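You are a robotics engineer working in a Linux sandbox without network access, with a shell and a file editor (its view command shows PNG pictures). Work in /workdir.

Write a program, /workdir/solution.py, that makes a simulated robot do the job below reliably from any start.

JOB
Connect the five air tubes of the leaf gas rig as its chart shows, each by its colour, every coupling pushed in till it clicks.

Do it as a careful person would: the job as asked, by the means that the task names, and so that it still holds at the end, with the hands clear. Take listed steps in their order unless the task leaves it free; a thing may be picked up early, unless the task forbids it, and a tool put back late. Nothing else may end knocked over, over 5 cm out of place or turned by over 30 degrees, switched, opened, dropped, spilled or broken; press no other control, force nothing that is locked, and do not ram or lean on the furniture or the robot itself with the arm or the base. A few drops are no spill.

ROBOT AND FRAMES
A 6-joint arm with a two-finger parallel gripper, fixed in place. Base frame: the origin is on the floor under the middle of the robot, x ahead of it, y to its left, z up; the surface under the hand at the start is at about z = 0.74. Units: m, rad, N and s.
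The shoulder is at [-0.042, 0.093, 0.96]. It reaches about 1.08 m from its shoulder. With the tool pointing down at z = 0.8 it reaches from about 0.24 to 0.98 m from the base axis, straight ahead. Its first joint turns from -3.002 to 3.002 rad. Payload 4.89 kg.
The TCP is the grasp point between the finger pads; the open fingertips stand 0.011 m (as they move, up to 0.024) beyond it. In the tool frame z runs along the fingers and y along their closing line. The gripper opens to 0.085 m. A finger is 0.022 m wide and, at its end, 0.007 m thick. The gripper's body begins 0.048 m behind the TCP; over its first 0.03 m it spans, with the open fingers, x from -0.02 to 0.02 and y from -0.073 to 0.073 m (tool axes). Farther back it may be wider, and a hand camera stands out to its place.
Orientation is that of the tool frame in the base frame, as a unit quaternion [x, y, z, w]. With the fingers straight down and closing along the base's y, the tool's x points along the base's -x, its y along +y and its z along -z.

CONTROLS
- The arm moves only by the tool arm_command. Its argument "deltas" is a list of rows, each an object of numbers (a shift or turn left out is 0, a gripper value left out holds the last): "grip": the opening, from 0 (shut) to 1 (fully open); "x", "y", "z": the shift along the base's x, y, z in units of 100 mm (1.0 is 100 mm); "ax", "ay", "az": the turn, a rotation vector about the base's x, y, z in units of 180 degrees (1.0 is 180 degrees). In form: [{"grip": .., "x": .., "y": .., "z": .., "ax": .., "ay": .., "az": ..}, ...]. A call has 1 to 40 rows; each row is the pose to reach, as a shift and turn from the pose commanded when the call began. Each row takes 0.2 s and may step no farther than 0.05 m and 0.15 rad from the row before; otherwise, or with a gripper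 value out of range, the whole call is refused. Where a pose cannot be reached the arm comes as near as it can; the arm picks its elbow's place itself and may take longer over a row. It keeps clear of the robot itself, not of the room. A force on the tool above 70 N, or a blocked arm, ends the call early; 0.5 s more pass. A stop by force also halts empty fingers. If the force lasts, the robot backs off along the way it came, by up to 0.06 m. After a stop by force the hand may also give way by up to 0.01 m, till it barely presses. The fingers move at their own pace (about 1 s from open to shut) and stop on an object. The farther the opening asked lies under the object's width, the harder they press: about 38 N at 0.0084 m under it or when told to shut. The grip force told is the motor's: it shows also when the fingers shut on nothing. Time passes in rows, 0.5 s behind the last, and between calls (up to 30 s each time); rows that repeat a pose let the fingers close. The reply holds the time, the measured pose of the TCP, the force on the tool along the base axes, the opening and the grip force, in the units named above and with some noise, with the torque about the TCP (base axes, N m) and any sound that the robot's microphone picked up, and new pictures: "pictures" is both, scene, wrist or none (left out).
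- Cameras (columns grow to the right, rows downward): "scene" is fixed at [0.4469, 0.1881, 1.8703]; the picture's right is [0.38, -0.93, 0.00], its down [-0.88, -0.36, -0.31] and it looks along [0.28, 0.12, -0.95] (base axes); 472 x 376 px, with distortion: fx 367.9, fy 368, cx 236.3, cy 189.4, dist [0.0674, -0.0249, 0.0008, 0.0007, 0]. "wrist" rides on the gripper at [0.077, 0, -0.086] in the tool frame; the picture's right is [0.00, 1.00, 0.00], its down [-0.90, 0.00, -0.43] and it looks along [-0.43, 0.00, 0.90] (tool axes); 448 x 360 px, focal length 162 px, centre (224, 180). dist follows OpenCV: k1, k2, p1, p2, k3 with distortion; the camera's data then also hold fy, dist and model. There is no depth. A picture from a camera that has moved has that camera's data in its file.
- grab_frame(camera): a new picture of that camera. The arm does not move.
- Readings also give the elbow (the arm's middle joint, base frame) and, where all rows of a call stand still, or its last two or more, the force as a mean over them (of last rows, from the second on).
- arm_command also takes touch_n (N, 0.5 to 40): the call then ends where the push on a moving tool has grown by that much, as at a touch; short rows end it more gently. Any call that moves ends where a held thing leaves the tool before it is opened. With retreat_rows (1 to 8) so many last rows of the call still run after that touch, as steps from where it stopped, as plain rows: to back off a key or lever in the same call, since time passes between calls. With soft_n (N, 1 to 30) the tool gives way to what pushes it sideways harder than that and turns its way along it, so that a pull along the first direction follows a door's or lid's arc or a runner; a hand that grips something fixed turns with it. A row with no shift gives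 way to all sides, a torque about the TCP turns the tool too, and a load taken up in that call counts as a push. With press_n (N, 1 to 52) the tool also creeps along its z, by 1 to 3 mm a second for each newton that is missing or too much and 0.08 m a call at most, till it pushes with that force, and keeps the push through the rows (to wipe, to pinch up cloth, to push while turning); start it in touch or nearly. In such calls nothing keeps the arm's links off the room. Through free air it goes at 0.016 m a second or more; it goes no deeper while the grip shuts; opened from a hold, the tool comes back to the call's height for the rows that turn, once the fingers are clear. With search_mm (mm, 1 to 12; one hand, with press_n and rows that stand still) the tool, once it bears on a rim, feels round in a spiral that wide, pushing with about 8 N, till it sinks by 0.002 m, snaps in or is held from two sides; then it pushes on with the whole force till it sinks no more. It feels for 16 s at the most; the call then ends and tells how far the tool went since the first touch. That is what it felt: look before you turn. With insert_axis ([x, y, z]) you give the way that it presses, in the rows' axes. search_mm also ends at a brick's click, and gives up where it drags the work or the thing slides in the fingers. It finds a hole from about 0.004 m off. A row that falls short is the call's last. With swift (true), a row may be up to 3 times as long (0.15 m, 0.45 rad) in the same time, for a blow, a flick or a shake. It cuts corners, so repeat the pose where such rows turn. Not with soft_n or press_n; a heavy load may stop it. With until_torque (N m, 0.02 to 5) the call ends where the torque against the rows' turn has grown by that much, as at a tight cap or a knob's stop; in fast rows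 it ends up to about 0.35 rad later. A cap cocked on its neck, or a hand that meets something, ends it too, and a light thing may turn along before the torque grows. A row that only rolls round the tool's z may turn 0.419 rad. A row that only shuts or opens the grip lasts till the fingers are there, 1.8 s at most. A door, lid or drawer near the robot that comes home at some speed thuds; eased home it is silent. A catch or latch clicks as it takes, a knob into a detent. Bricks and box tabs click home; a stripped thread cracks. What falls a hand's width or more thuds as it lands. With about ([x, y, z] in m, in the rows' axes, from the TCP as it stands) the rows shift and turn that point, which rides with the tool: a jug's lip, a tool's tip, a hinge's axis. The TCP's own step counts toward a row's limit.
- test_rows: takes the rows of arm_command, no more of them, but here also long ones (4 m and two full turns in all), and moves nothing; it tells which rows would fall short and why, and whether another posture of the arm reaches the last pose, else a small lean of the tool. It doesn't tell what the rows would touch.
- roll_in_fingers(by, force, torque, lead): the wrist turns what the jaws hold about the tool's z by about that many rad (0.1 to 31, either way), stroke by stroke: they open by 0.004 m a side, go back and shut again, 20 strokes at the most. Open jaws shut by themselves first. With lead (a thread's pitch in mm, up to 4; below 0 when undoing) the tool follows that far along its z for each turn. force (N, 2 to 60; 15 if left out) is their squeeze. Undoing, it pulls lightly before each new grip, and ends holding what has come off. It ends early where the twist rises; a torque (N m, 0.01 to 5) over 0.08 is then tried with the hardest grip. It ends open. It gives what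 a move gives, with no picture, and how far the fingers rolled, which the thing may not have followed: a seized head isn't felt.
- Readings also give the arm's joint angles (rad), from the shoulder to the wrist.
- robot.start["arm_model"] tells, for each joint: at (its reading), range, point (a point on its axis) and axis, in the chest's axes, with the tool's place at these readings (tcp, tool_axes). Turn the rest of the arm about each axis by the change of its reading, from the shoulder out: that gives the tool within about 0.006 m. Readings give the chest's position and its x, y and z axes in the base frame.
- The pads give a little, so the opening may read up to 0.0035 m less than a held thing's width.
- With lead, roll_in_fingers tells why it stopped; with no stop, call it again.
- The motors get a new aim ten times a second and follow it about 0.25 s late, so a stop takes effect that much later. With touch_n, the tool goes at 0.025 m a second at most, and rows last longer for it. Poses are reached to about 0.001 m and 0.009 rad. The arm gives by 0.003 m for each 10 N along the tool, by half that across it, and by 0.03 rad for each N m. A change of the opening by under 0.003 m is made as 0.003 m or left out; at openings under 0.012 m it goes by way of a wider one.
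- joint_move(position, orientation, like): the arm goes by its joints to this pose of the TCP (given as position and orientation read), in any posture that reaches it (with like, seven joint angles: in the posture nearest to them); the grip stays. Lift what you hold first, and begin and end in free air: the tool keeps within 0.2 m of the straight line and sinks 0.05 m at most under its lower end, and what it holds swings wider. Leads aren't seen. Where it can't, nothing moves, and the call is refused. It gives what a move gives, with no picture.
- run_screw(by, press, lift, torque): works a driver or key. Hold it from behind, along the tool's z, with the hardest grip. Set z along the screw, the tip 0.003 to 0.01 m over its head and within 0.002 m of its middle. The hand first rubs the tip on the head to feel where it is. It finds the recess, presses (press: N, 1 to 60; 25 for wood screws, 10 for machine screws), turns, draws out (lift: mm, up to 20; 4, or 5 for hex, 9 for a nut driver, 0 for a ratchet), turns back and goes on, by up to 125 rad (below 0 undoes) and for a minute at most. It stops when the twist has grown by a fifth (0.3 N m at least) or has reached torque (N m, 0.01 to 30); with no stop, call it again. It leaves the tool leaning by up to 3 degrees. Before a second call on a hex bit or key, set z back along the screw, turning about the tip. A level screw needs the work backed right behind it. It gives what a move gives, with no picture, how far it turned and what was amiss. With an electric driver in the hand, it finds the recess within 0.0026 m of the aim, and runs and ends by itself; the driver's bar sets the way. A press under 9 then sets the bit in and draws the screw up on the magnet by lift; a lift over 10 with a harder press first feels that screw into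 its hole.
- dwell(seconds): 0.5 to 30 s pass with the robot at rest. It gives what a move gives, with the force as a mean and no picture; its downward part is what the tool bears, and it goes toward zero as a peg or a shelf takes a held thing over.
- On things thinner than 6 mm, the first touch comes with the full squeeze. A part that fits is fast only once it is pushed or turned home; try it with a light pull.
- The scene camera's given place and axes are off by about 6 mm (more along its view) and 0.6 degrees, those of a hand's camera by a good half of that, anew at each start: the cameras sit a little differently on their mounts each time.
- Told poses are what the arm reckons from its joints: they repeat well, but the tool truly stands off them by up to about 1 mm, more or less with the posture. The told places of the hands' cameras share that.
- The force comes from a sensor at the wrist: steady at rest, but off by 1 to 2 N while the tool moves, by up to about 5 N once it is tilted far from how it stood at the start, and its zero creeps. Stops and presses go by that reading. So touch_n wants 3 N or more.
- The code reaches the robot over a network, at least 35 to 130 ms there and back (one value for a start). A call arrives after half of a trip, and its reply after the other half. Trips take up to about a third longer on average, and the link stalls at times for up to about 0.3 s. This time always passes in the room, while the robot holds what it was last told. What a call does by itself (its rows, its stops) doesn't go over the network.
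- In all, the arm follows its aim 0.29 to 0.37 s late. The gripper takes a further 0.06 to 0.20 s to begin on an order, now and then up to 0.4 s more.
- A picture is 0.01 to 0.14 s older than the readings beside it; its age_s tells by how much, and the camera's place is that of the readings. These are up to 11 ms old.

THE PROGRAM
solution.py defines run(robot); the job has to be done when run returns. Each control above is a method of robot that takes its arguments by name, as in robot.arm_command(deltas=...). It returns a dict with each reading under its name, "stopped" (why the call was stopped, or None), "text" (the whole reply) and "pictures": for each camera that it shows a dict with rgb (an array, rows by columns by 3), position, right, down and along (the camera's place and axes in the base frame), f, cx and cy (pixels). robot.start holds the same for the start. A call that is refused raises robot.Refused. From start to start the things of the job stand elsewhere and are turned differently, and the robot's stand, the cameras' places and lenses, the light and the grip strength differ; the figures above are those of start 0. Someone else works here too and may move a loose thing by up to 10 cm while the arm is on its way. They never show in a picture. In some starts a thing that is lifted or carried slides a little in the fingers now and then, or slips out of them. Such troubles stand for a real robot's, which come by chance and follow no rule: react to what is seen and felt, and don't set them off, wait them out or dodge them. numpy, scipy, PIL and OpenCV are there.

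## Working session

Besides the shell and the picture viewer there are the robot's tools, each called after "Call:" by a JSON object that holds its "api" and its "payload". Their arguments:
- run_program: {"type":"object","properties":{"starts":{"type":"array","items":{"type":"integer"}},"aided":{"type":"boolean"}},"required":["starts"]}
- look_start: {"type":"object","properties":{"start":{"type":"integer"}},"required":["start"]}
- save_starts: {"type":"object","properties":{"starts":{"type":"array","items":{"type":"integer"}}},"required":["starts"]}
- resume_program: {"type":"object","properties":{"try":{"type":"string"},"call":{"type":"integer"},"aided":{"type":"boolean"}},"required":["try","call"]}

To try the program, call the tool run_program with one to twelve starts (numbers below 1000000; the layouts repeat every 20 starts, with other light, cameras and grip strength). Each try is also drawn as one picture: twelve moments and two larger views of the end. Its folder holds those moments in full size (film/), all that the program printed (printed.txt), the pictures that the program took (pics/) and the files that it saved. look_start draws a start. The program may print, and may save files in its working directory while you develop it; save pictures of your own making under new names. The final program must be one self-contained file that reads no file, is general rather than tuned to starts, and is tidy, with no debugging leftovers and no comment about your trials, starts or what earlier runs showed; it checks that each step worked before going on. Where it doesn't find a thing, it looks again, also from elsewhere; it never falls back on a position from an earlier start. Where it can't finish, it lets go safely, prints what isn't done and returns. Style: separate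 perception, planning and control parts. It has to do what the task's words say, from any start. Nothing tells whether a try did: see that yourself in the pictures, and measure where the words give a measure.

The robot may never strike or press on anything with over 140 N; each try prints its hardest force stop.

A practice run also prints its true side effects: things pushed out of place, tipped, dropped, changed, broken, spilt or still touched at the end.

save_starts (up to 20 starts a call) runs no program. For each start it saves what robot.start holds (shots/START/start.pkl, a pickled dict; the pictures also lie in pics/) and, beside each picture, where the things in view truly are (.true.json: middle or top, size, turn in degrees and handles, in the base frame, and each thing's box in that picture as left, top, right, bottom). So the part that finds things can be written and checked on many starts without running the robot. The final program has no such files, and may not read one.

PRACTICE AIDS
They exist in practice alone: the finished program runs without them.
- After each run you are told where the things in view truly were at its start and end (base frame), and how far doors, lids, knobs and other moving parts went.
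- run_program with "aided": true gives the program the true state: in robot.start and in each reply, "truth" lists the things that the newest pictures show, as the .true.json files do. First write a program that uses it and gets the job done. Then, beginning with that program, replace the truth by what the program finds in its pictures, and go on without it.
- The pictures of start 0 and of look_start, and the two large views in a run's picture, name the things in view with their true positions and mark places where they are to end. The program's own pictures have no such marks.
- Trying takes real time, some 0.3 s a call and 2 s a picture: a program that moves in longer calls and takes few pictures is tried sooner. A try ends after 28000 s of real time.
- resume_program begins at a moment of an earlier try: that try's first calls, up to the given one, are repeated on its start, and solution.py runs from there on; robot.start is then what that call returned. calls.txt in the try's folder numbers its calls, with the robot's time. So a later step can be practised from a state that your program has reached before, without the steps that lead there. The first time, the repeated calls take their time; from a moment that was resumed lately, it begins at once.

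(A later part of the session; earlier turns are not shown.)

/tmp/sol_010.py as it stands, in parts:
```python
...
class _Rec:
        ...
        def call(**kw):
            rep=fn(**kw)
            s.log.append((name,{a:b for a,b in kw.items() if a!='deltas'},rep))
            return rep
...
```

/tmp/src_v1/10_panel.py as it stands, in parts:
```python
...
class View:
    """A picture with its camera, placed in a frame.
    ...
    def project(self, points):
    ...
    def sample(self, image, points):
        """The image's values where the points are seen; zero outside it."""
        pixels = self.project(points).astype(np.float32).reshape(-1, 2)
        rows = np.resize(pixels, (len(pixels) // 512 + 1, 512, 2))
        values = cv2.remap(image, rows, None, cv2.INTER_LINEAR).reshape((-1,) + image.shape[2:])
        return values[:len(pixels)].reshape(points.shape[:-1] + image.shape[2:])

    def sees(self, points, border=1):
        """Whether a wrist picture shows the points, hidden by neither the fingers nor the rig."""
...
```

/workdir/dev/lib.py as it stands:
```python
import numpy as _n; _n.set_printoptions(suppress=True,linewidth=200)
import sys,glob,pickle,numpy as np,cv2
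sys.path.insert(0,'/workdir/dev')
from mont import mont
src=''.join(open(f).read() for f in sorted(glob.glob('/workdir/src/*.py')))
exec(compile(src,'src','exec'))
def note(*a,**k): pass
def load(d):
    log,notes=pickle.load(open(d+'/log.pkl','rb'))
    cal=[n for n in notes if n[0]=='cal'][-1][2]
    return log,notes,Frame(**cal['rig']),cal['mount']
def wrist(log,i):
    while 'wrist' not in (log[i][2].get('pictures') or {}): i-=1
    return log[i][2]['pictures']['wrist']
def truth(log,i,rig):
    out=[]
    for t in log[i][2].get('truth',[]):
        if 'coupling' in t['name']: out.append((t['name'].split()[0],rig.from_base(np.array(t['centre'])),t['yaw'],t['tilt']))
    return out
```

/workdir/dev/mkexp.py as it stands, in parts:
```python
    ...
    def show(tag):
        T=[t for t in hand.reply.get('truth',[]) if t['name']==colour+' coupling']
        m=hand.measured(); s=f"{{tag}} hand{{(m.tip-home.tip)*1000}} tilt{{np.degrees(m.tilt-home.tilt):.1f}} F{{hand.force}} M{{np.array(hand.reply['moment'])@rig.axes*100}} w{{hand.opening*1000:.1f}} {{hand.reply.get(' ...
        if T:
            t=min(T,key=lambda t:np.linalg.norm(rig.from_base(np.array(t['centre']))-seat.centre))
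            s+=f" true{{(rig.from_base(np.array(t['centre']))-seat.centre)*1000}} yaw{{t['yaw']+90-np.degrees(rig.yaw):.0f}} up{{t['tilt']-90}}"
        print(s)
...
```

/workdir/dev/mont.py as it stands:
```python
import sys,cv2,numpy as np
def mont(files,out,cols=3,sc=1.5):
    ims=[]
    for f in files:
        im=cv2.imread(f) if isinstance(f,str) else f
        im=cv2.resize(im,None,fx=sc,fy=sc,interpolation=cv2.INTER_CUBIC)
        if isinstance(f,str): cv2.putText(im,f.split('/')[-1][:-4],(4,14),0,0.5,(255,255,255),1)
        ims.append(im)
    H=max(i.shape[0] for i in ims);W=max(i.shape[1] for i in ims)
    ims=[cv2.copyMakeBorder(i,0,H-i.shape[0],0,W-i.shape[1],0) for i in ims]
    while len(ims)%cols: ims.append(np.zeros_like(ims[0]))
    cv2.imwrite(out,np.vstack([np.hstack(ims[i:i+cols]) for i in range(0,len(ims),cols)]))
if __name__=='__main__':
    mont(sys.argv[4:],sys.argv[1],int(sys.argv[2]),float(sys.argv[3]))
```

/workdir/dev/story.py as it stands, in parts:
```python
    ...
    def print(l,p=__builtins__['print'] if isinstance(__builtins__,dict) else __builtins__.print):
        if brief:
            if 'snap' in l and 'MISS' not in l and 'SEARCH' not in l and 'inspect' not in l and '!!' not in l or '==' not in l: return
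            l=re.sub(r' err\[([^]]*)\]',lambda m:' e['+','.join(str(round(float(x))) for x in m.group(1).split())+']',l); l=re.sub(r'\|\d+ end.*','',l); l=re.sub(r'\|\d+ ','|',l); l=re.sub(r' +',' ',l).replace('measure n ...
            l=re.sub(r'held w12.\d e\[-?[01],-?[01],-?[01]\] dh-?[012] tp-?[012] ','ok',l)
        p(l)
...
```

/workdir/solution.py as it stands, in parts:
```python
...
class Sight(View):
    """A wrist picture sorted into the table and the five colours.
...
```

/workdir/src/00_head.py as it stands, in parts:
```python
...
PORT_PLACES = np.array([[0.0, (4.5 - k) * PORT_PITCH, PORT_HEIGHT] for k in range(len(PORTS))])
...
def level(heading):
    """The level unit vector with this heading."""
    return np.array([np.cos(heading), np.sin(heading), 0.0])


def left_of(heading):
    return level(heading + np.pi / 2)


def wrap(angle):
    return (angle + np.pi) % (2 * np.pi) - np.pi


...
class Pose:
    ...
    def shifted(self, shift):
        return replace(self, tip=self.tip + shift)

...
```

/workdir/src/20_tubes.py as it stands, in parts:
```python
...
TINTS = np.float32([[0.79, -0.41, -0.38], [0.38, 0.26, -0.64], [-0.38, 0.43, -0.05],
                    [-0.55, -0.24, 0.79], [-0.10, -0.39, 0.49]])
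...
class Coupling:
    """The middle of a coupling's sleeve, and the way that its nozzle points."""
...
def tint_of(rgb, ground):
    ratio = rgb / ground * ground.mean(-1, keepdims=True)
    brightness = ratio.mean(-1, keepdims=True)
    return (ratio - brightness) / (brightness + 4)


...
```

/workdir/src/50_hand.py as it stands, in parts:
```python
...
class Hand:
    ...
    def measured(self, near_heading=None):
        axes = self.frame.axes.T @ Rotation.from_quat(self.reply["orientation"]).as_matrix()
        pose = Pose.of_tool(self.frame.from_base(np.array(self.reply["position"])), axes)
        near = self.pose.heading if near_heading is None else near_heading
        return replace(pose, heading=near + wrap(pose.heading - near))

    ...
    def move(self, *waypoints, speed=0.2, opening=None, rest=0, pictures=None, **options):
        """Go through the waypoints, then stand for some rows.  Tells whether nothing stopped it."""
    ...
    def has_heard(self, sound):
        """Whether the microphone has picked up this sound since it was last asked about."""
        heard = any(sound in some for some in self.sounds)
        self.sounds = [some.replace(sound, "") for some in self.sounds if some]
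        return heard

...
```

Call:
{"api": "resume_program", "payload": {"try": "010_start8", "call": 216, "aided": true}}

```text
start 8: the program ran to its end; ended at 470 s after 12 calls; force stops 0; side effects: gx red tube b is still touched; picture: runs/011_start8/film.png
truly, at the start (base frame, m): red tube middle [0.837, 0.234, 0.743]; red coupling middle [0.922, 0.276, 0.746], turned -80.0 degrees; red coupling middle [0.931, 0.223, 0.746], turned -80.0 degrees; yellow tube middle [0.339, 0.455, 0.743]; yellow coupling middle [0.423, 0.498, 0.746], turned -79.0 degrees; yellow coupling middle [0.433, 0.445, 0.746], turned -79.0 degrees; green tube middle [0.865, 0.096, 0.743]; green coupling middle [0.94, 0.155, 0.746], turned -68.0 degrees; green coupling middle [0.96, 0.105, 0.746], turned -68.0 degrees; blue tube middle [0.316, 0.566, 0.743]; blue coupling middle [0.302, 0.66, 0.746], turned -8.0 degrees; blue coupling middle [0.356, 0.653, 0.746], turned -8.0 degrees; purple tube middle [0.663, 0.312, 0.743]; purple coupling middle [0.578, 0.348, 0.746], turned 56.0 degrees; purple coupling middle [0.608, 0.392, 0.746], turned 56.0 degrees
truly, at the end (base frame, m): red tube middle [0.451, 0.377, 0.751]; red coupling middle [0.372, 0.47, 0.747], turned 19.0 degrees; red coupling middle [0.559, 0.436, 0.778], turned -45.0 degrees; yellow tube middle [0.487, 0.394, 0.763]; yellow coupling middle [0.503, 0.498, 0.78], turned -45.0 degrees; yellow coupling middle [0.591, 0.409, 0.779], turned -45.0 degrees; green tube middle [0.517, 0.365, 0.76]; green coupling middle [0.532, 0.469, 0.78], turned -45.0 degrees; green coupling middle [0.621, 0.38, 0.78], turned -45.0 degrees; blue tube middle [0.619, 0.258, 0.762]; blue coupling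 middle [0.651, 0.35, 0.78], turned -45.0 degrees; blue coupling middle [0.71, 0.29, 0.78], turned -45.0 degrees; purple tube middle [0.644, 0.234, 0.762]; purple coupling middle [0.681, 0.32, 0.78], turned -45.0 degrees; purple coupling middle [0.74, 0.261, 0.781], turned -46.0 degrees; tube chart middle [0.813, 0.583, 0.873], turned -44.0 degrees
truly, parts that move: glass office door turns from 0 (shut) to 100 (open) degrees: 92 at the start, 92 to 92 on the way, 92 at the end
out hand[-14.8  -0.6   0.4] tilt0.1 F[-0.1  0.2 -0.4] M[-3.5 -2.1 -3. ] w12.8 None true[-14.2  -0.9  -0.5] yaw-0 up2
-8 hand[-8.8 -0.4  0.7] tilt0.1 F[-3.1  0.1  1.9] M[-6.4 -7.8 -4. ] w12.8 None true[-7.8 -0.2 -0.5] yaw-0 up2
-6 hand[-7.6 -0.4  0.8] tilt-0.1 F[-4.9 -0.2  1.1] M[-3.5  7.8 -4. ] w12.8 None true[-7.1  0.5 -0.5] yaw-0 up2
-4 hand[-6.9 -0.2  0.6] tilt-0.1 F[-7.2 -0.1  3. ] M[-6.4  6.4 -6. ] w12.8 None true[-6.4 -0.2 -0.5] yaw-0 up2
-2 hand[-5.  -0.5  0.4] tilt-0.1 F[-10.1  -0.6   3.1] M[-10.6   7.8  -8. ] w12.8 None true[-5.  -0.2 -0.5] yaw-0 up3
0 hand[-4.5 -0.5  0.5] tilt-0.6 F[-13.1  -0.6   2.1] M[-9.2 20.5 -9. ] w12.8 None true[-4.3  0.5 -0.5] yaw-0 up2
1.5 hand[-3.8 -0.2  0.5] tilt-0.7 F[-16.4  -0.9   2.6] M[-9.9 26.9 -9. ] w12.8 None true[-3.5 -0.2 -0.5] yaw-0 up2
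3 hand[-3.7 -0.5 -0.1] tilt-1.0 F[-20.3   0.4   3.4] M[-9.9 38.2 -6. ] w12.8 None true[-3.5 -0.2 -0.5] yaw-0 up4
4.5 hand[-3.3 -0.5 -0.4] tilt-1.2 F[-23.2   0.    3.6] M[-10.6  48.8  -7. ] w12.8 None true[-3.5 -0.2 -1.5] yaw-0 up5
6 hand[-2.8 -0.1 -0.9] tilt-1.5 F[-26.   -0.4   4.5] M[-9.9 53.7 -8. ] w12.8 None true[-3.5 -0.2 -1.5] yaw-0 up6
9 hand[-0.3 -0.3 -0.5] tilt-1.8 F[-28.4  -0.9   4.5] M[-10.6  55.9  -9. ] w12.8 None true[-3.5 -0.2 -1.5] yaw-0 up7
```

```bash
cd /workdir && ls runs/011_start8/pics | tail -8; ls runs/011_start8/film; python3 - <<'E'
import sys,glob; sys.path.insert(0,'dev')
from mont import *
f=sorted(glob.glob('runs/011_start8/pics/*wrist.png')); g=sorted(glob.glob('runs/011_start8/film/*'))
mont([cv2.imread(x)[90:300,110:340] for x in (f[-11],f[-4],f[-1])],'v/a.png',3,2.2)
E
```

```text
268_wrist.json
268_wrist.png
269_wrist.json
269_wrist.png
270_wrist.json
270_wrist.png
271_wrist.json
271_wrist.png
00_0s.png
01_25s.png
02_52s.png
03_77s.png
04_101s.png
05_129s.png
06_161s.png
07_206s.png
08_256s.png
09_320s.png
10_395s.png
11_470s.png
```

View /workdir/v/a.png

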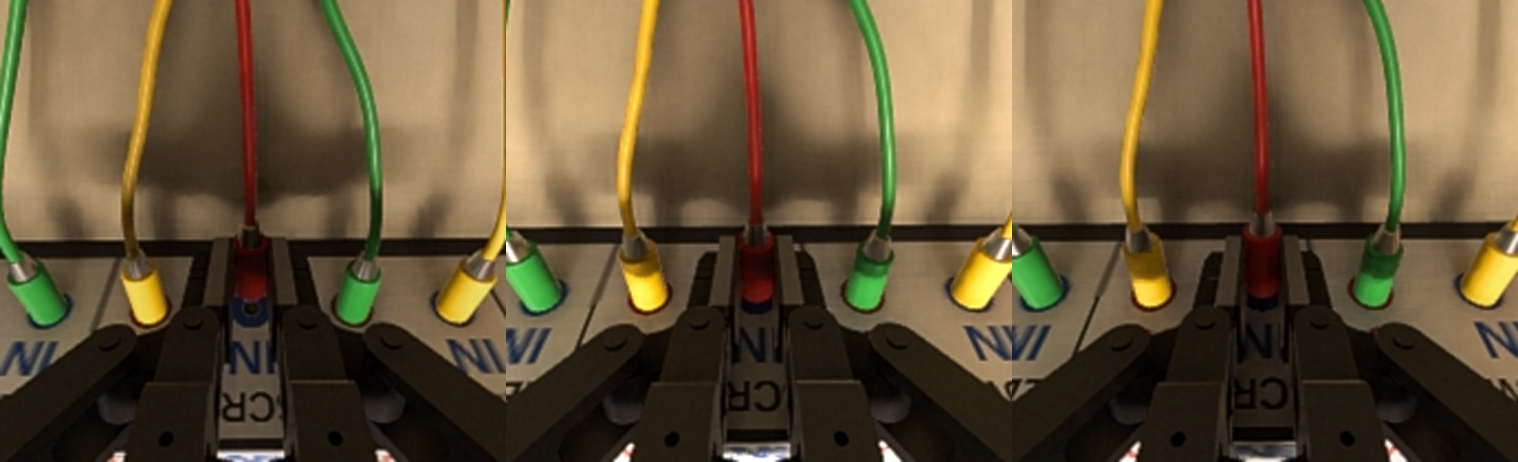

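```bash
cd /workdir && cat > /tmp/b1.py <<'E'
hand.move(home.shifted([-0.02,0,0]),speed=0.06)
hand.move(home.shifted([-0.0145,0,0]),speed=0.03,rest=4,pictures='wrist'); show('out')
free=hand.force; give=np.zeros(3)
for aim in (-8,-6,-4,-2,0,1.5,3,4.5,6,9):
    hand.move(home.shifted(give+[aim/1000,0,0]),speed=0.015,rest=4,pictures='wrist'); show(f'{aim} {give*1000}')
    give+=(hand.force-free)*[0,0.00015,0.0003]
    if hand.has_heard('snap'): break
hand.move(hand.measured(),rest=4,pictures='wrist'); show('relaxed')
p=hand.pose
for k in range(1,12):
    hand.move(p.shifted([-0.001*k,0,0]),rest=3); show(f'pull{k}')
    if hand.has_heard('pop'): break
E
python3 dev/mkexp.py 010_start8 216 /tmp/b1.py
```

```text
(no output)
```

Call:
{"api": "resume_program", "payload": {"try": "010_start8", "call": 216, "aided": true}}

```text
start 8: the program ran to its end; ended at 479 s after 17 calls; force stops 0; side effects: gx red tube b is still touched; picture: runs/012_start8/film.png
truly, at the start (base frame, m): red tube middle [0.837, 0.234, 0.743]; red coupling middle [0.922, 0.276, 0.746], turned -80.0 degrees; red coupling middle [0.931, 0.223, 0.746], turned -80.0 degrees; yellow tube middle [0.339, 0.455, 0.743]; yellow coupling middle [0.423, 0.498, 0.746], turned -79.0 degrees; yellow coupling middle [0.433, 0.445, 0.746], turned -79.0 degrees; green tube middle [0.865, 0.096, 0.743]; green coupling middle [0.94, 0.155, 0.746], turned -68.0 degrees; green coupling middle [0.96, 0.105, 0.746], turned -68.0 degrees; blue tube middle [0.316, 0.566, 0.743]; blue coupling middle [0.302, 0.66, 0.746], turned -8.0 degrees; blue coupling middle [0.356, 0.653, 0.746], turned -8.0 degrees; purple tube middle [0.663, 0.312, 0.743]; purple coupling middle [0.578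, 0.348, 0.746], turned 56.0 degrees; purple coupling middle [0.608, 0.392, 0.746], turned 56.0 degrees
truly, at the end (base frame, m): red tube middle [0.452, 0.376, 0.752]; red coupling middle [0.373, 0.47, 0.747], turned 21.0 degrees; red coupling middle [0.556, 0.433, 0.78], turned -45.0 degrees; yellow tube middle [0.487, 0.394, 0.763]; yellow coupling middle [0.503, 0.498, 0.78], turned -45.0 degrees; yellow coupling middle [0.591, 0.409, 0.779], turned -45.0 degrees; green tube middle [0.517, 0.365, 0.76]; green coupling middle [0.532, 0.469, 0.78], turned -45.0 degrees; green coupling middle [0.621, 0.38, 0.78], turned -45.0 degrees; blue tube middle [0.619, 0.258, 0.762]; blue coupling middle [0.651, 0.35, 0.78], turned -45.0 degrees; blue coupling middle [0.71, 0.29, 0.78], turned -45.0 degrees; purple tube middle [0.644, 0.234, 0.762]; purple coupling middle [0.681, 0.32, 0.78], turned -45.0 degrees; purple coupling middle [0.74, 0.261, 0.781], turned -46.0 degrees; tube chart middle [0.813, 0.583, 0.873], turned -44.0 degrees
out hand[-14.8  -0.5   0.1] tilt0.1 F[-0.1  0.1 -0.3] M[-4.2 -2.8 -4. ] w12.8 None true[-14.2  -0.9  -0.5] yaw-0 up2
-8 [0. 0. 0.] hand[-8.6 -0.3  0.6] tilt0.1 F[-2.1 -0.1  0.6] M[-7.8 -0.7 -8. ] w12.8 None true[-7.8 -0.2 -0.5] yaw-0 up2
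-6 [ 0.  -0.   0.3] hand[-7.2 -0.6  0.6] tilt-0.3 F[-5.1 -0.8  1.9] M[-6.4 -2.1 -7. ] w12.8 None true[-6.4 -0.2 -0.5] yaw-0 up2
-4 [ 0.  -0.2  0.9] hand[-6.7 -0.5  0.7] tilt-0.6 F[-8.2 -1.1  1.3] M[-7.1 12.7 -7. ] w12.8 None true[-6.4 -0.2 -0.5] yaw-0 up2
-2 [ 0.  -0.4  1.4] hand[-5.3 -0.4  0.8] tilt-0.7 F[-10.6  -1.    1.2] M[-9.2 19.1 -8. ] w12.8 None true[-5.  -0.2 -0.5] yaw-0 up2
0 [ 0.  -0.5  1.9] hand[-4.8 -0.4  1.1] tilt-1.0 F[-13.9   0.2   0. ] M[-2.8 29.7 -3. ] w12.8 None true[-3.5 -0.2  0.5] yaw-0 up1
1.5 [ 0.  -0.5  2. ] hand[-4.3 -0.3  1.2] tilt-1.2 F[-16.3  -1.6   0.4] M[-6.4 31.8 -8. ] w12.8 None true[-3.5 -0.2  0.5] yaw-0 up1
3 [ 0.  -0.8  2.2] hand[-0.2 -0.4  1.5] tilt-0.8 F[-11.1  -0.    0.1] M[-4.2 15.6 -5. ] w12.8 snap true[ 0.7 -0.2  0.5] yaw-0 up1
relaxed hand[-0.2 -0.4  1.5] tilt-0.8 F[-0.8  0.1  0.2] M[-5.7 -2.8 -5. ] w12.8 None true[ 0.7 -0.2  0.5] yaw-0 up1
pull1 hand[-0.2 -0.4  1.4] tilt-0.7 F[ 1.9 -1.3 -0.2] M[-5.7 -7.1 -8. ] w12.8 None true[ 0.7 -0.2  0.5] yaw-0 up1
pull2 hand[-0.2 -0.3  1.5] tilt-0.5 F[ 6.1 -1.  -1.1] M[ -6.4 -13.4  -7. ] w12.8 None true[ 0.7 -0.2  0.5] yaw-0 up1
pull3 hand[-0.3 -0.4  1.4] tilt-0.4 F[ 8.3  0.6 -1.2] M[ -1.4 -21.2  -3. ] w12.8 None true[ 0.7 -0.2  0.5] yaw-0 up1
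pull4 hand[-1.6 -0.5  1.4] tilt-0.4 F[ 8.9 -0.7 -1.4] M[ -2.1 -13.4  -6. ] w12.8 None true[-0.7 -0.2  0.5] yaw-0 up1
pull5 hand[-2.3 -0.5  1.4] tilt-0.4 F[ 9.  -0.6 -1.4] M[-8.5 -9.9 -8. ] w12.8 None true[-2.1 -0.2  0.5] yaw-0 up1
pull6 hand[-3.4 -0.3  1.6] tilt-0.4 F[ 9.1 -0.8 -1.6] M[ -4.2 -18.4  -7. ] w12.8 None true[-3.5 -0.2  0.5] yaw-0 up1
pull7 hand[-7.8 -0.5  1.3] tilt-0.7 F[-0.7 -0.9  0.3] M[-4.2  8.5 -5. ] w12.8 pop true[-7.8 -0.2  0.5] yaw-0 up1
```

```bash
cd /workdir && cp /tmp/sol_010.py solution.py && cat > dev/pics.py <<'E'
from lib import *
# python3 dev/pics.py RUN colour call... : wrist pictures over the colour's solid mask
d=glob.glob('runs/'+sys.argv[1])[0]; log,notes,rig,mount=load(d); table=[n for n in notes if n[0]=='cal'][-1][2]['table']
a=[];b=[]
for i in map(int,sys.argv[3:]):
    s=Sight(wrist(log,i),rig,mount,table); im=s.rgb[:215,:,::-1].copy(); cv2.putText(im,str(i),(4,14),0,0.5,(255,255,255),1); a.append(im)
    b.append((np.dstack([s.table*.3,s.trace[sys.argv[2]],s.solid[sys.argv[2]]])[:215]*255).astype(np.uint8))
mont(a+b,'v/a.png',len(a),min(1.5,1500/448/len(a)))
E
python3 dev/story.py 010_start15 148 200 | cut -c1-400;  python3 dev/pics.py 010_start15 yellow 150 151 152
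```

```text
[148] == yellow |152 measure n3 NONE [-0.044  0.23   0.006] h-1 p0 |155 measure n3 NONE [-0.042  0.283  0.006] h0 p0
[155] == yellow |159 measure n3 NONE [-0.044  0.23   0.006] h-3 p0 |162 measure n3 NONE [-0.042  0.283  0.006] h-0 p0
[162] == yellow |166 measure n3 NONE [-0.044  0.23   0.006] h1 p0 |169 measure n3 NONE [-0.043  0.283  0.006] h1 p0
[169] == yellow |173 measure n3 [-0.044  0.23   0.006] h-1 p0 err[-0.2  1.  -0.7] dh-0 tp0 |173 grasp tilt16 o0.03 cost0.0 port4 aside0.12 c0.0 |178 take short0.0 w12.7 True |182 held w12.7 err[-0.1  0.7 -0.3] dh0 tp-1 |189 snap -8.9:3 -7.6:6 -6.4:9 -5:16 -0.7:11
[192] == yellow |196 measure n3 [-0.104  0.184  0.008] h60 p-0 err[ 0.3 -0.  -0.4] dh-0 tp0 |196 grasp tilt16 o0.03 cost0.0 port1 asideNone c0.0
```

View /workdir/v/a.png

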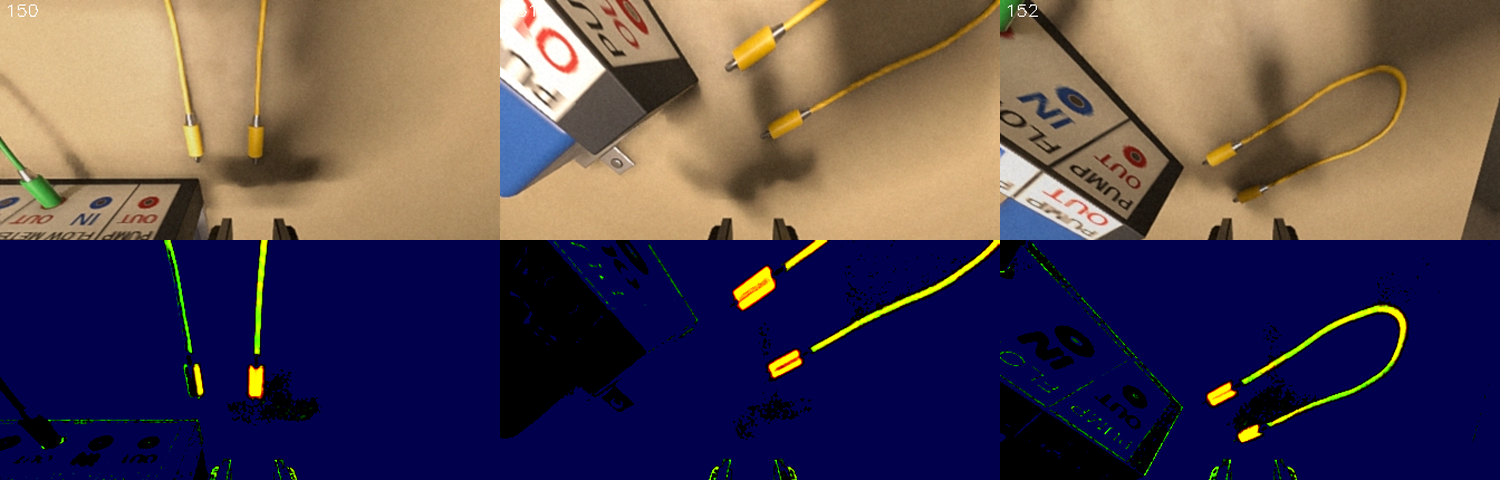

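```bash
cd /workdir && cat > /tmp/y.py <<'E'
import sys; sys.path.insert(0,'/workdir/dev')
from lib import *
# colours of sleeves (central line) against the local ground, over all runs with truth
import collections
R=collections.defaultdict(list)
for d in sorted(glob.glob('runs/0[01]*')):
    try: log,notes,rig,mount=load(d); table=[n for n in notes if n[0]=='cal'][-1][2]['table']
    except Exception: continue
    if int(d[5:8])<9: continue
    idx=[i for i in range(8,len(log)) if 'wrist' in (log[i][2].get('pictures') or {})][::3]
    for i in idx:
        p=wrist(log,i); v=View(p,rig,mount); rgb=cv2.GaussianBlur(v.rgb.astype(np.float32),(0,0),0.6); s=None
        for col,c,yaw,tilt in truth(log,i,rig):
            if c[2]<0.012 and v.sees(c,10):
                if s is None: s=Sight(p,rig,mount,table)
                ax=level(np.radians(yaw+90)-rig.yaw); P=c+np.outer([-.005,0,.005],ax)
                R[col].append(np.r_[v.sample(rgb,P).mean(0),table,s.sample(s.solid[col],P).mean(),int(d[5:8]),int(d.split('start')[1]),i,np.linalg.norm(c-v.position)])
pickle.dump({k:np.array(v) for k,v in R.items()},open('/tmp/cols.pkl','wb'))
for k,v in R.items():
    v=np.array(v); print(k,len(v),'solid pct',np.percentile(v[:,6],[1,3,10,50]).round(2))
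v=np.array(R['yellow']); v=v[np.argsort(v[:,6])][:25]
for r in v:
    t=tint_of(r[:3],r[3:6]); print(r[:3].round(),r[3:6].round(2),t.round(2),'cos %.2f'%(t@TINTS[1]/np.linalg.norm(t)/np.linalg.norm(TINTS[1])),r[6:].round(2))
E
python3 /tmp/y.py
```

```text
red 260 solid pct [0.64 0.78 0.93 1.  ]
green 235 solid pct [0.91 0.99 1.   1.  ]
purple 188 solid pct [0.8 1.  1.  1. ]
blue 131 solid pct [0.67 0.83 0.94 1.  ]
yellow 276 solid pct [0.   0.56 0.87 1.  ]
[247. 241. 159.] [1.23 1.02 0.75] [-0.07  0.09 -0.02] cos 0.11 [  0.    10.    15.   160.     0.19]
[240. 233. 145.] [1.23 1.02 0.75] [-0.05  0.11 -0.06] cos 0.47 [  0.    10.    15.   157.     0.17]
[246. 242. 156.] [1.23 1.02 0.75] [-0.07  0.1  -0.03] cos 0.21 [  0.    10.    15.   160.     0.17]
[238. 237. 136.] [1.19 1.04 0.77] [-0.01  0.13 -0.12] cos 0.77 [  0.     9.    19.   326.     0.16]
[224. 206.  97.] [1.23 1.02 0.75] [ 0.07  0.17 -0.24] cos 0.94 [  0.32  10.    15.   138.     0.22]
[220. 201.  95.] [1.23 1.02 0.75] [ 0.07  0.17 -0.24] cos 0.94 [  0.32  10.    15.   128.     0.23]
[236. 202.  97.] [1.24 1.01 0.75] [ 0.1   0.15 -0.25] cos 0.97 [  0.47   9.    10.   185.     0.17]
[255. 255. 156.] [1.19 1.04 0.77] [-0.03  0.11 -0.08] cos 0.61 [  0.49   9.    19.   364.     0.16]
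[226. 199.  89.] [1.23 1.02 0.75] [ 0.11  0.17 -0.28] cos 0.97 [  0.55  10.    15.   169.     0.17]
[221. 196.  84.] [1.23 1.02 0.75] [ 0.12  0.18 -0.3 ] cos 0.97 [  0.58  10.    15.   128.     0.27]
[225. 201.  86.] [1.23 1.02 0.75] [ 0.11  0.19 -0.3 ] cos 0.97 [  0.59  10.    15.   138.     0.26]
[225. 215. 106.] [1.16 1.03 0.81] [ 0.09  0.17 -0.26] cos 0.96 [  0.59  10.     6.   219.     0.2 ]
[126.  96.  37.] [1.17 1.02 0.81] [ 0.3   0.13 -0.43] cos 0.99 [  0.6   10.    12.   247.     0.15]
[254. 251. 127.] [1.22 1.03 0.75] [ 0.    0.18 -0.18] cos 0.82 [  0.65   9.     0.   127.     0.16]
[247. 210. 102.] [1.23 1.02 0.75] [ 0.11  0.13 -0.24] cos 0.99 [  0.67  10.    15.   154.     0.16]
[255. 255. 150.] [1.19 1.04 0.77] [-0.02  0.12 -0.1 ] cos 0.70 [  0.69   9.    19.   345.     0.16]
[172. 135.  53.] [1.16 1.03 0.81] [ 0.28  0.14 -0.42] cos 1.00 [  0.69  10.     6.   243.     0.15]
[242. 230. 109.] [1.19 1.04 0.77] [ 0.07  0.17 -0.24] cos 0.95 [  0.74   9.    19.   127.     0.37]
[203. 159.  64.] [1.2  1.03 0.77] [ 0.24  0.14 -0.38] cos 1.00 [  0.74  10.     2.   152.     0.15]
[202. 157.  63.] [1.19 1.02 0.79] [ 0.26  0.14 -0.39] cos 1.00 [  0.79   9.     3.   233.     0.15]
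[152. 112.  38.] [1.19 1.02 0.79] [ 0.32  0.15 -0.48] cos 1.00 [  0.8    9.     3.   154.     0.41]
[241. 227. 104.] [1.19 1.04 0.77] [ 0.09  0.17 -0.26] cos 0.96 [  0.81   9.    19.   167.     0.37]
[235. 222.  98.] [1.19 1.04 0.77] [ 0.1   0.18 -0.28] cos 0.96 [ 0.81  9.   19.   92.    0.31]
[116.  84.  22.] [1.2  1.03 0.77] [ 0.38  0.18 -0.56] cos 0.99 [  0.84  10.     2.   173.     0.24]
[147. 109.  35.] [1.19 1.02 0.79] [ 0.34  0.16 -0.5 ] cos 1.00 [  0.85   9.     3.   172.     0.41]
```

```bash
cd /workdir && python3 dev/story.py 010_start12 10 90 | cut -c1-330;  python3 dev/pics.py 010_start12 red 36 38 52 66; python3 - <<'E'
import sys; sys.path.insert(0,'/workdir/dev')
from lib import *
G=[]
for d in sorted(glob.glob('runs/010*')):
    log,notes,rig,mount=load(d)
    G+=[k['gap']*1000 for t,i,k in notes if t=='port' and k['gap'] is not None]
    print(d,[round(k['cover'],2) for t,i,k in notes if t=='cover' and k['cover']<.8],[k for t,i,k in notes if t in('inspect','rings')], [round(float(np.median([r['age_s'] if 'age_s' in r else 0 for r in [wrist(log,1)]])),2)])
print(np.percentile(G,[0,5,50,95,100]))
E
```

```text
 |10 survey {'red': 2, 'yellow': 2, 'green': 2, 'blue': 2, 'purple': 2}
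[10] == red |14 measure n3 [-0.101 -0.192  0.007] h-1 p-2 err[-0.8 -0.2  0.3] dh-1 tp0 |14 grasp tilt16 o0.03 cost0.0 port3 aside0.03 c0.0 |19 take short0.0 w12.9 True |23 held w12.9 err[-0.4 -0.3 -0.5] dh-0 tp-1 |30 snap -9.2:3 -8.2:6 -7.6:10 -5.3:17 -1.1:11
[33] == red |37 measure n3 [-0.167 -0.005  0.006] h-130 p-0 err[ 0.9  1.  -0.5] dh-0 tp0 |37 grasp tilt16 o0.022 cost12.5 port0 asideNone c0.0 |38 drag pinch [-0.062  0.07   0.   ] h-6 c4.0 -> [-0.062  0.14   0.   ] h-6 |43 take short0.0 w2.3 True
[47] == red |51 measure n3 [-0.166 -0.004  0.006] h-131 p-2 err[ 1.   0.2 -0.7] dh-1 tp0 |51 grasp tilt16 o0.022 cost12.4 port0 asideNone c0.0 |52 drag pinch [-0.052  0.071  0.004] h-27 c4.7 -> [-0.052  0.141  0.004] h-27 |57 take short0.0 w1.5 True
[61] == red |65 measure n3 [-0.148  0.021  0.008] h-132 p1 err[1.2 0.6 0.5] dh-0 tp0 |65 grasp tilt16 o0.03 cost0.0 port0 asideNone c0.0 |70 take short0.0 w12.9 True |73 held w12.9 err[-1.7 -0.3 -0.5] dh-0 tp-1 |80 snap -9.6:6 -7.9:7 -7.3:12 -6.2:18 -2.1:16
[83] == purple |87 measure n3 [-0.149 -0.016  0.008] h92 p0 err[ 0.8 -0.7  0.5] dh-1 tp0 |87 grasp tilt16 o0.03 cost0.0 port7 aside-0.03 c0.0
runs/010_start11 [] [{'n': [10, 9, 7, 6, 6, 8, 7], 'misfit': np.float64(0.09015270205469506)}] [0.05]
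runs/010_start12 [] [{'n': [10, 7, 7, 6, 6, 7, 9], 'misfit': np.float64(0.05708177933765057)}] [0.03]
runs/010_start15 [] [{'n': [8, 8, 7, 6, 6, 7, 7], 'misfit': np.float64(0.04951891295262101)}] [0.03]
runs/010_start18 [] [{'n': [6, 7, 7, 6, 6, 7, 7], 'misfit': np.float64(0.06235007212038113)}] [0.03]
runs/010_start19 [] [{'n': [10, 7, 6, 6, 6, 7, 7], 'misfit': np.float64(0.10839539739212967)}] [0.13]
runs/010_start2 [] [{'n': [10, 7, 7, 6, 6, 7, 7], 'misfit': np.float64(0.058248415772439444)}] [0.04]
runs/010_start3 [] [{'n': [10, 9, 7, 6, 6, 7, 7], 'misfit': np.float64(0.08030050465120553)}] [0.04]
runs/010_start37 [] [{'n': [10, 7, 6, 6, 6, 7, 9], 'misfit': np.float64(0.05323467617665045)}] [0.03]
runs/010_start6 [] [{'n': [8, 8, 7, 6, 6, 7, 8], 'misfit': np.float64(0.0693152666204071)}] [0.05]
runs/010_start8 [] [{'n': [10, 7, 7, 6, 6, 7, 7], 'misfit': np.float64(0.05480789709285716)}] [0.03]
[-2.37635201 -1.33321274 -0.62724662  0.75390234  1.29206273]
```

View /workdir/v/a.png

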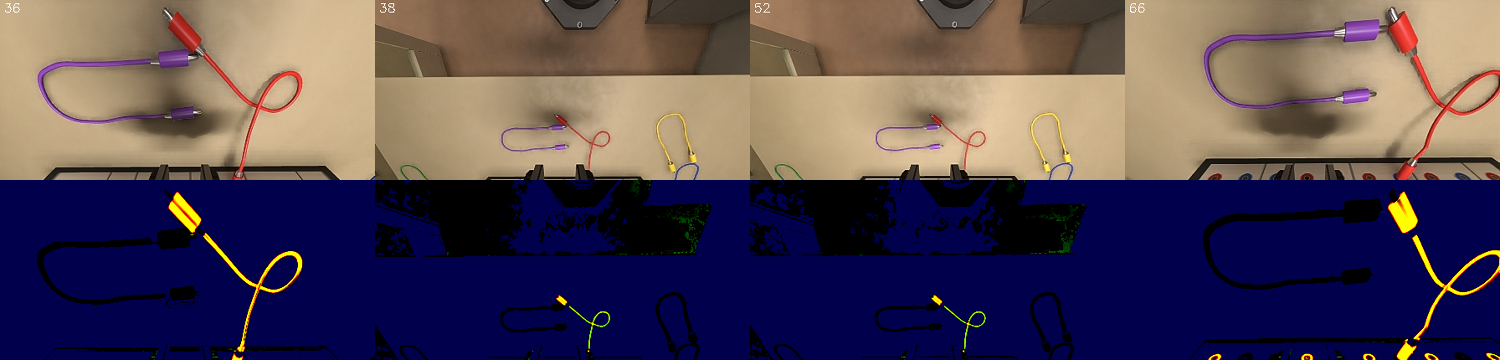

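```bash
cd /workdir && cat > dev/lands.py <<'E'
from lib import *
import collections
R=collections.defaultdict(list)
for d in sorted(sum([glob.glob('runs/'+a) for a in sys.argv[1:]],[])):
    log,notes,rig,mount=load(d); first=None; done=False
    for n,(tag,i,k) in enumerate(notes):
        if tag=='grasp' and k['aside'] is not None and k['grasp']:
            c=Coupling(**k['grasp']['coupling']); T=[t for j in range(max(i-4,0),i+1) for t in truth(log,j,rig) if t[0]==c.colour and np.linalg.norm(t[1]-c.centre)>.015]
            side=np.sign((T[-1][1]-c.centre)@left_of(c.heading)) if T else 0
            first=(k['port'],k['aside'],side,c); done=False
        elif tag=='pushed' and k['ok'] and first: done=True
        elif tag=='measure' and done and k['coupling']:
            c=Coupling(**k['coupling']); port,aside,side,c0=first; first=None; done=False
            if side: R[round(aside*side,2)].append(f"{d[5:8]}_{d.split('start')[1]}{c.colour[0]}:{c.centre[0]*100:.0f},{(c.centre[1]-PORT_PLACES[port][1])*side*100:.0f},h{np.degrees(wrap(c.heading))*side:.0f}")
for a in sorted(R): print(a,' '.join(R[a]))
E
python3 dev/lands.py '010*'
```

```text
-0.09 010_12y:-12,-8,h-109 010_19y:-11,-8,h-95 010_3r:-13,-9,h-112 010_6y:-13,-8,h-105 010_8r:-13,-7,h-119
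0.03 010_11p:-6,7,h12 010_11g:-23,17,h151 010_12r:-17,-7,h-130 010_12p:-8,10,h36 010_15p:-7,11,h32 010_15g:-8,11,h34 010_18p:-6,9,h22 010_18g:-6,7,h13 010_19r:-10,10,h43 010_19p:-13,5,h57 010_2p:-4,7,h2 010_2g:-3,3,h-17 010_3p:-6,9,h23 010_3g:-2,12,h14 010_37p:-8,10,h35 010_37g:-8,12,h38 010_6r:-10,14,h53 010_6p:-9,12,h45 010_8p:-12,8,h50 010_8g:-7,12,h32
0.06 010_11y:-13,7,h57 010_12g:-10,14,h50 010_6b:-6,6,h16 010_6g:-15,2,h-57
0.09 010_11b:-8,14,h45 010_12b:-8,13,h43 010_15b:-9,15,h50 010_18b:-8,13,h41 010_19b:-4,14,h33 010_2b:-7,12,h32 010_3b:-10,14,h52 010_37b:-10,13,h51 010_8b:-9,16,h52
0.12 010_11r:-11,15,h57 010_15y:-10,16,h60 010_15r:-8,19,h59 010_18y:-9,18,h58 010_18r:-12,18,h71 010_19g:-13,10,h55 010_2y:-9,17,h59 010_2r:-13,13,h62 010_3y:-7,18,h54 010_37y:-11,15,h60 010_37r:-10,14,h52 010_8y:-10,16,h59
```

```bash
cd /workdir && python3 dev/story.py 010_start3 | grep 'red\|green' | cut -c1-260; python3 dev/story.py 010_start6 | cut -c1-160;  python3 dev/pics.py 010_start3 green 102 103 106 107
```

```text
 |1 first {'rings': 10} |7 rings {'n': [10, 9, 7, 6, 6, 7, 7], 'misfit': np.float64(0.08030050465120553)} |10 survey {'red': 2, 'yellow': 2, 'green': 2, 'blue': 2, 'purple': 2}
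[101] == green |107 SEARCH5 n1 |108 drag pinch [ 0.031 -0.451  0.004] h-8 c5.9 -> [-0.129 -0.451  0.004] h38 |113 take short0.0 w2.9 True
[118] == green |122 measure n3 [-0.013 -0.42   0.007] h-3 p-3 err[1.3 0.  0.7] dh0 tp0 |122 grasp tilt16 o0.03 cost1.3 port2 aside-0.03 c0.0 |127 take short0.0 w12.8 True |131 held w12.8 err[-0.7 -0.2 -1.7] dh-2 tp7 |138 snap -9.4:5 -8.2:7 -7:11 -6.2:19 -1.2:1
[141] == green |145 measure n3 [-0.023 -0.02   0.007] h-14 p-0 err[ 1.3 -0.7 -0.2] dh0 tp0 |145 grasp tilt24 o0.03 cost0.3 port5 asideNone c0.0 |150 take short0.0 w12.8 True |153 held w12.8 err[ 1.7 -0.2 -0.5] dh-0 tp0 |160 snap -8.3:2 -7:5 -6.2:7 -4.2:13 0.2:
[208] == red |212 measure n3 [ 0.068 -0.318  0.007] h25 p0 err[ 0.3 -0.1 -0.5] dh-0 tp0 |212 grasp tilt16 o0.03 cost0.0 port0 aside0.09 c0.0 |217 take short0.0 w12.8 True |222 held w12.8 err[ 1.1  0.1 -0.1] dh0 tp-1 |229 snap -8.7:3 -7.7:7 -7.1:9 -4.6:14 -0.4:
[232] == red |236 measure n3 [-0.131  0.275  0.007] h112 p2 err[ 1.4 -0.5 -0.9] dh-1 tp0 |236 grasp tilt16 o0.03 cost0.0 port3 asideNone c0.0 |241 take short0.0 w12.8 True |244 held w12.8 err[0.  0.2 0.5] dh-1 tp0 |251 snap -8.7:4 -7.8:7 -7.7:9 -5.3:16 -0.7:11
 |1 first {'rings': 8} |7 rings {'n': [8, 8, 7, 6, 6, 7, 8], 'misfit': np.float64(0.0693152666204071)} |10 survey {'red': 2, 'yellow': 2, 'green': 2, 'blue': 2,
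[10] == red |14 measure n3 [-0.078 -0.179  0.007] h34 p-1 err[-0.4 -0.2  0.9] dh0 tp0 |14 grasp tilt16 o0.03 cost0.0 port0 aside-0.03 c0.0 |19 take short0.0 w13
[33] == red |37 measure n3 [-0.099  0.044  0.007] h-53 p1 err[ 0.  -0.1 -0.7] dh0 tp0 |37 grasp tilt16 o0.03 cost0.0 port3 asideNone c0.0 |42 take short0.0 w13.
[55] == purple |59 measure n3 [-0.207 -0.003  0.006] h104 p1 err[ 0.4 -0.6 -0. ] dh0 tp0 |59 grasp tilt16 o0.03 cost0.0 port7 aside-0.03 c0.0 |64 take short0.0 
[78] == purple |82 measure n3 [-0.091 -0.225  0.007] h-45 p1 err[-0.  -0.5 -0.1] dh1 tp0 |82 grasp tilt16 o0.03 cost0.0 port9 asideNone c0.0 |87 take short0.0 w
[100] == blue |104 measure n3 [0.004 0.399 0.007] h22 p1 err[-0.6 -0.6  0.1] dh1 tp0 |104 grasp tilt16 o0.03 cost0.0 port8 aside0.06 c0.0 |109 take short0.0 w13
[124] == blue |128 measure n3 [-0.064 -0.092  0.007] h16 p1 err[ 0.  -0.7 -0.5] dh-0 tp0 |128 grasp tilt16 o0.03 cost3.1 port6 asideNone c0.0 |129 drag coupling
[138] == blue |142 measure n3 [-0.057 -0.072  0.006] h25 p-1 err[ 0.6 -0.5 -1. ] dh0 tp0 |142 grasp tilt16 o0.03 cost1.9 port6 asideNone c0.0 |147 take short0.0
[160] == green |162 drag pinch [-0.046 -0.492  0.004] h-91 c8.6 -> [-0.106 -0.457  0.004] h-91 |167 take short0.0 w3.2 True
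[171] == green |175 measure n3 [ 0.028 -0.401  0.007] h10 p-1 err[ 0.2 -0.4 -0.3] dh1 tp0 |175 grasp tilt16 o0.03 cost0.0 port2 aside-0.06 c0.0 |180 take short0
[195] == green |199 measure n3 [-0.149  0.087  0.007] h57 p1 err[ 0.1 -0.7 -0.8] dh-2 tp-1 |199 grasp tilt16 o0.03 cost0.0 port5 asideNone c0.0 |204 take short0
[217] == yellow |221 measure n3 [-0.01   0.332  0.007] h20 p2 err[-0.3 -0.2  0.3] dh0 tp0 |221 grasp tilt16 o0.03 cost0.0 port1 aside0.09 c0.0 |226 take short0.
[240] == yellow |244 measure n3 [-0.132  0.232  0.006] h105 p-6 err[ 0.3 -0.8 -2. ] dh0 tp6 |244 grasp tilt10 o0.03 cost0.0 port4 asideNone c0.0 |250 take short
```

View /workdir/v/a.png

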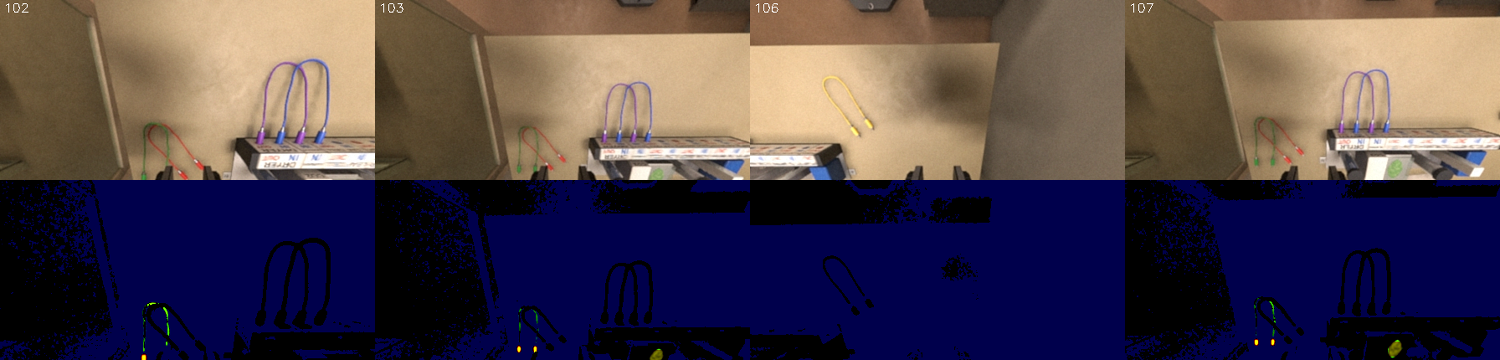

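```bash
cd /workdir && python3 - <<'E'
import sys; sys.path.insert(0,'/workdir/dev')
from lib import *
log,notes,rig,mount=load('runs/010_start3'); ims=[]
for p in (wrist(log,102),wrist(log,103),wrist(log,8),log[0][2]['pictures']['scene']):
    v=View(p,rig,mount if 'dist' not in p else np.zeros(6)); im=np.clip(v.rgb[...,::-1]*1.3,0,255).astype(np.uint8).copy(); im=cv2.resize(im,None,fx=1.6,fy=1.6,interpolation=cv2.INTER_CUBIC)
    for y in (-.5,-.55,-.6,-.7):
        for x in np.arange(-.4,.41,.1): cv2.circle(im,tuple(np.round(v.project(np.array([x,y,0]))*1.6).astype(int)),2,(0,0,255) if abs(x)>.01 else (255,0,0),-1)
    print(v.position.round(3)); ims.append(im)
mont(ims,'v/a.png',2,1)
E
```

```text
[-0.112 -0.343  0.313]
[-0.147 -0.309  0.413]
[-0.114 -0.281  0.413]
[-0.734 -0.803  0.606]
```

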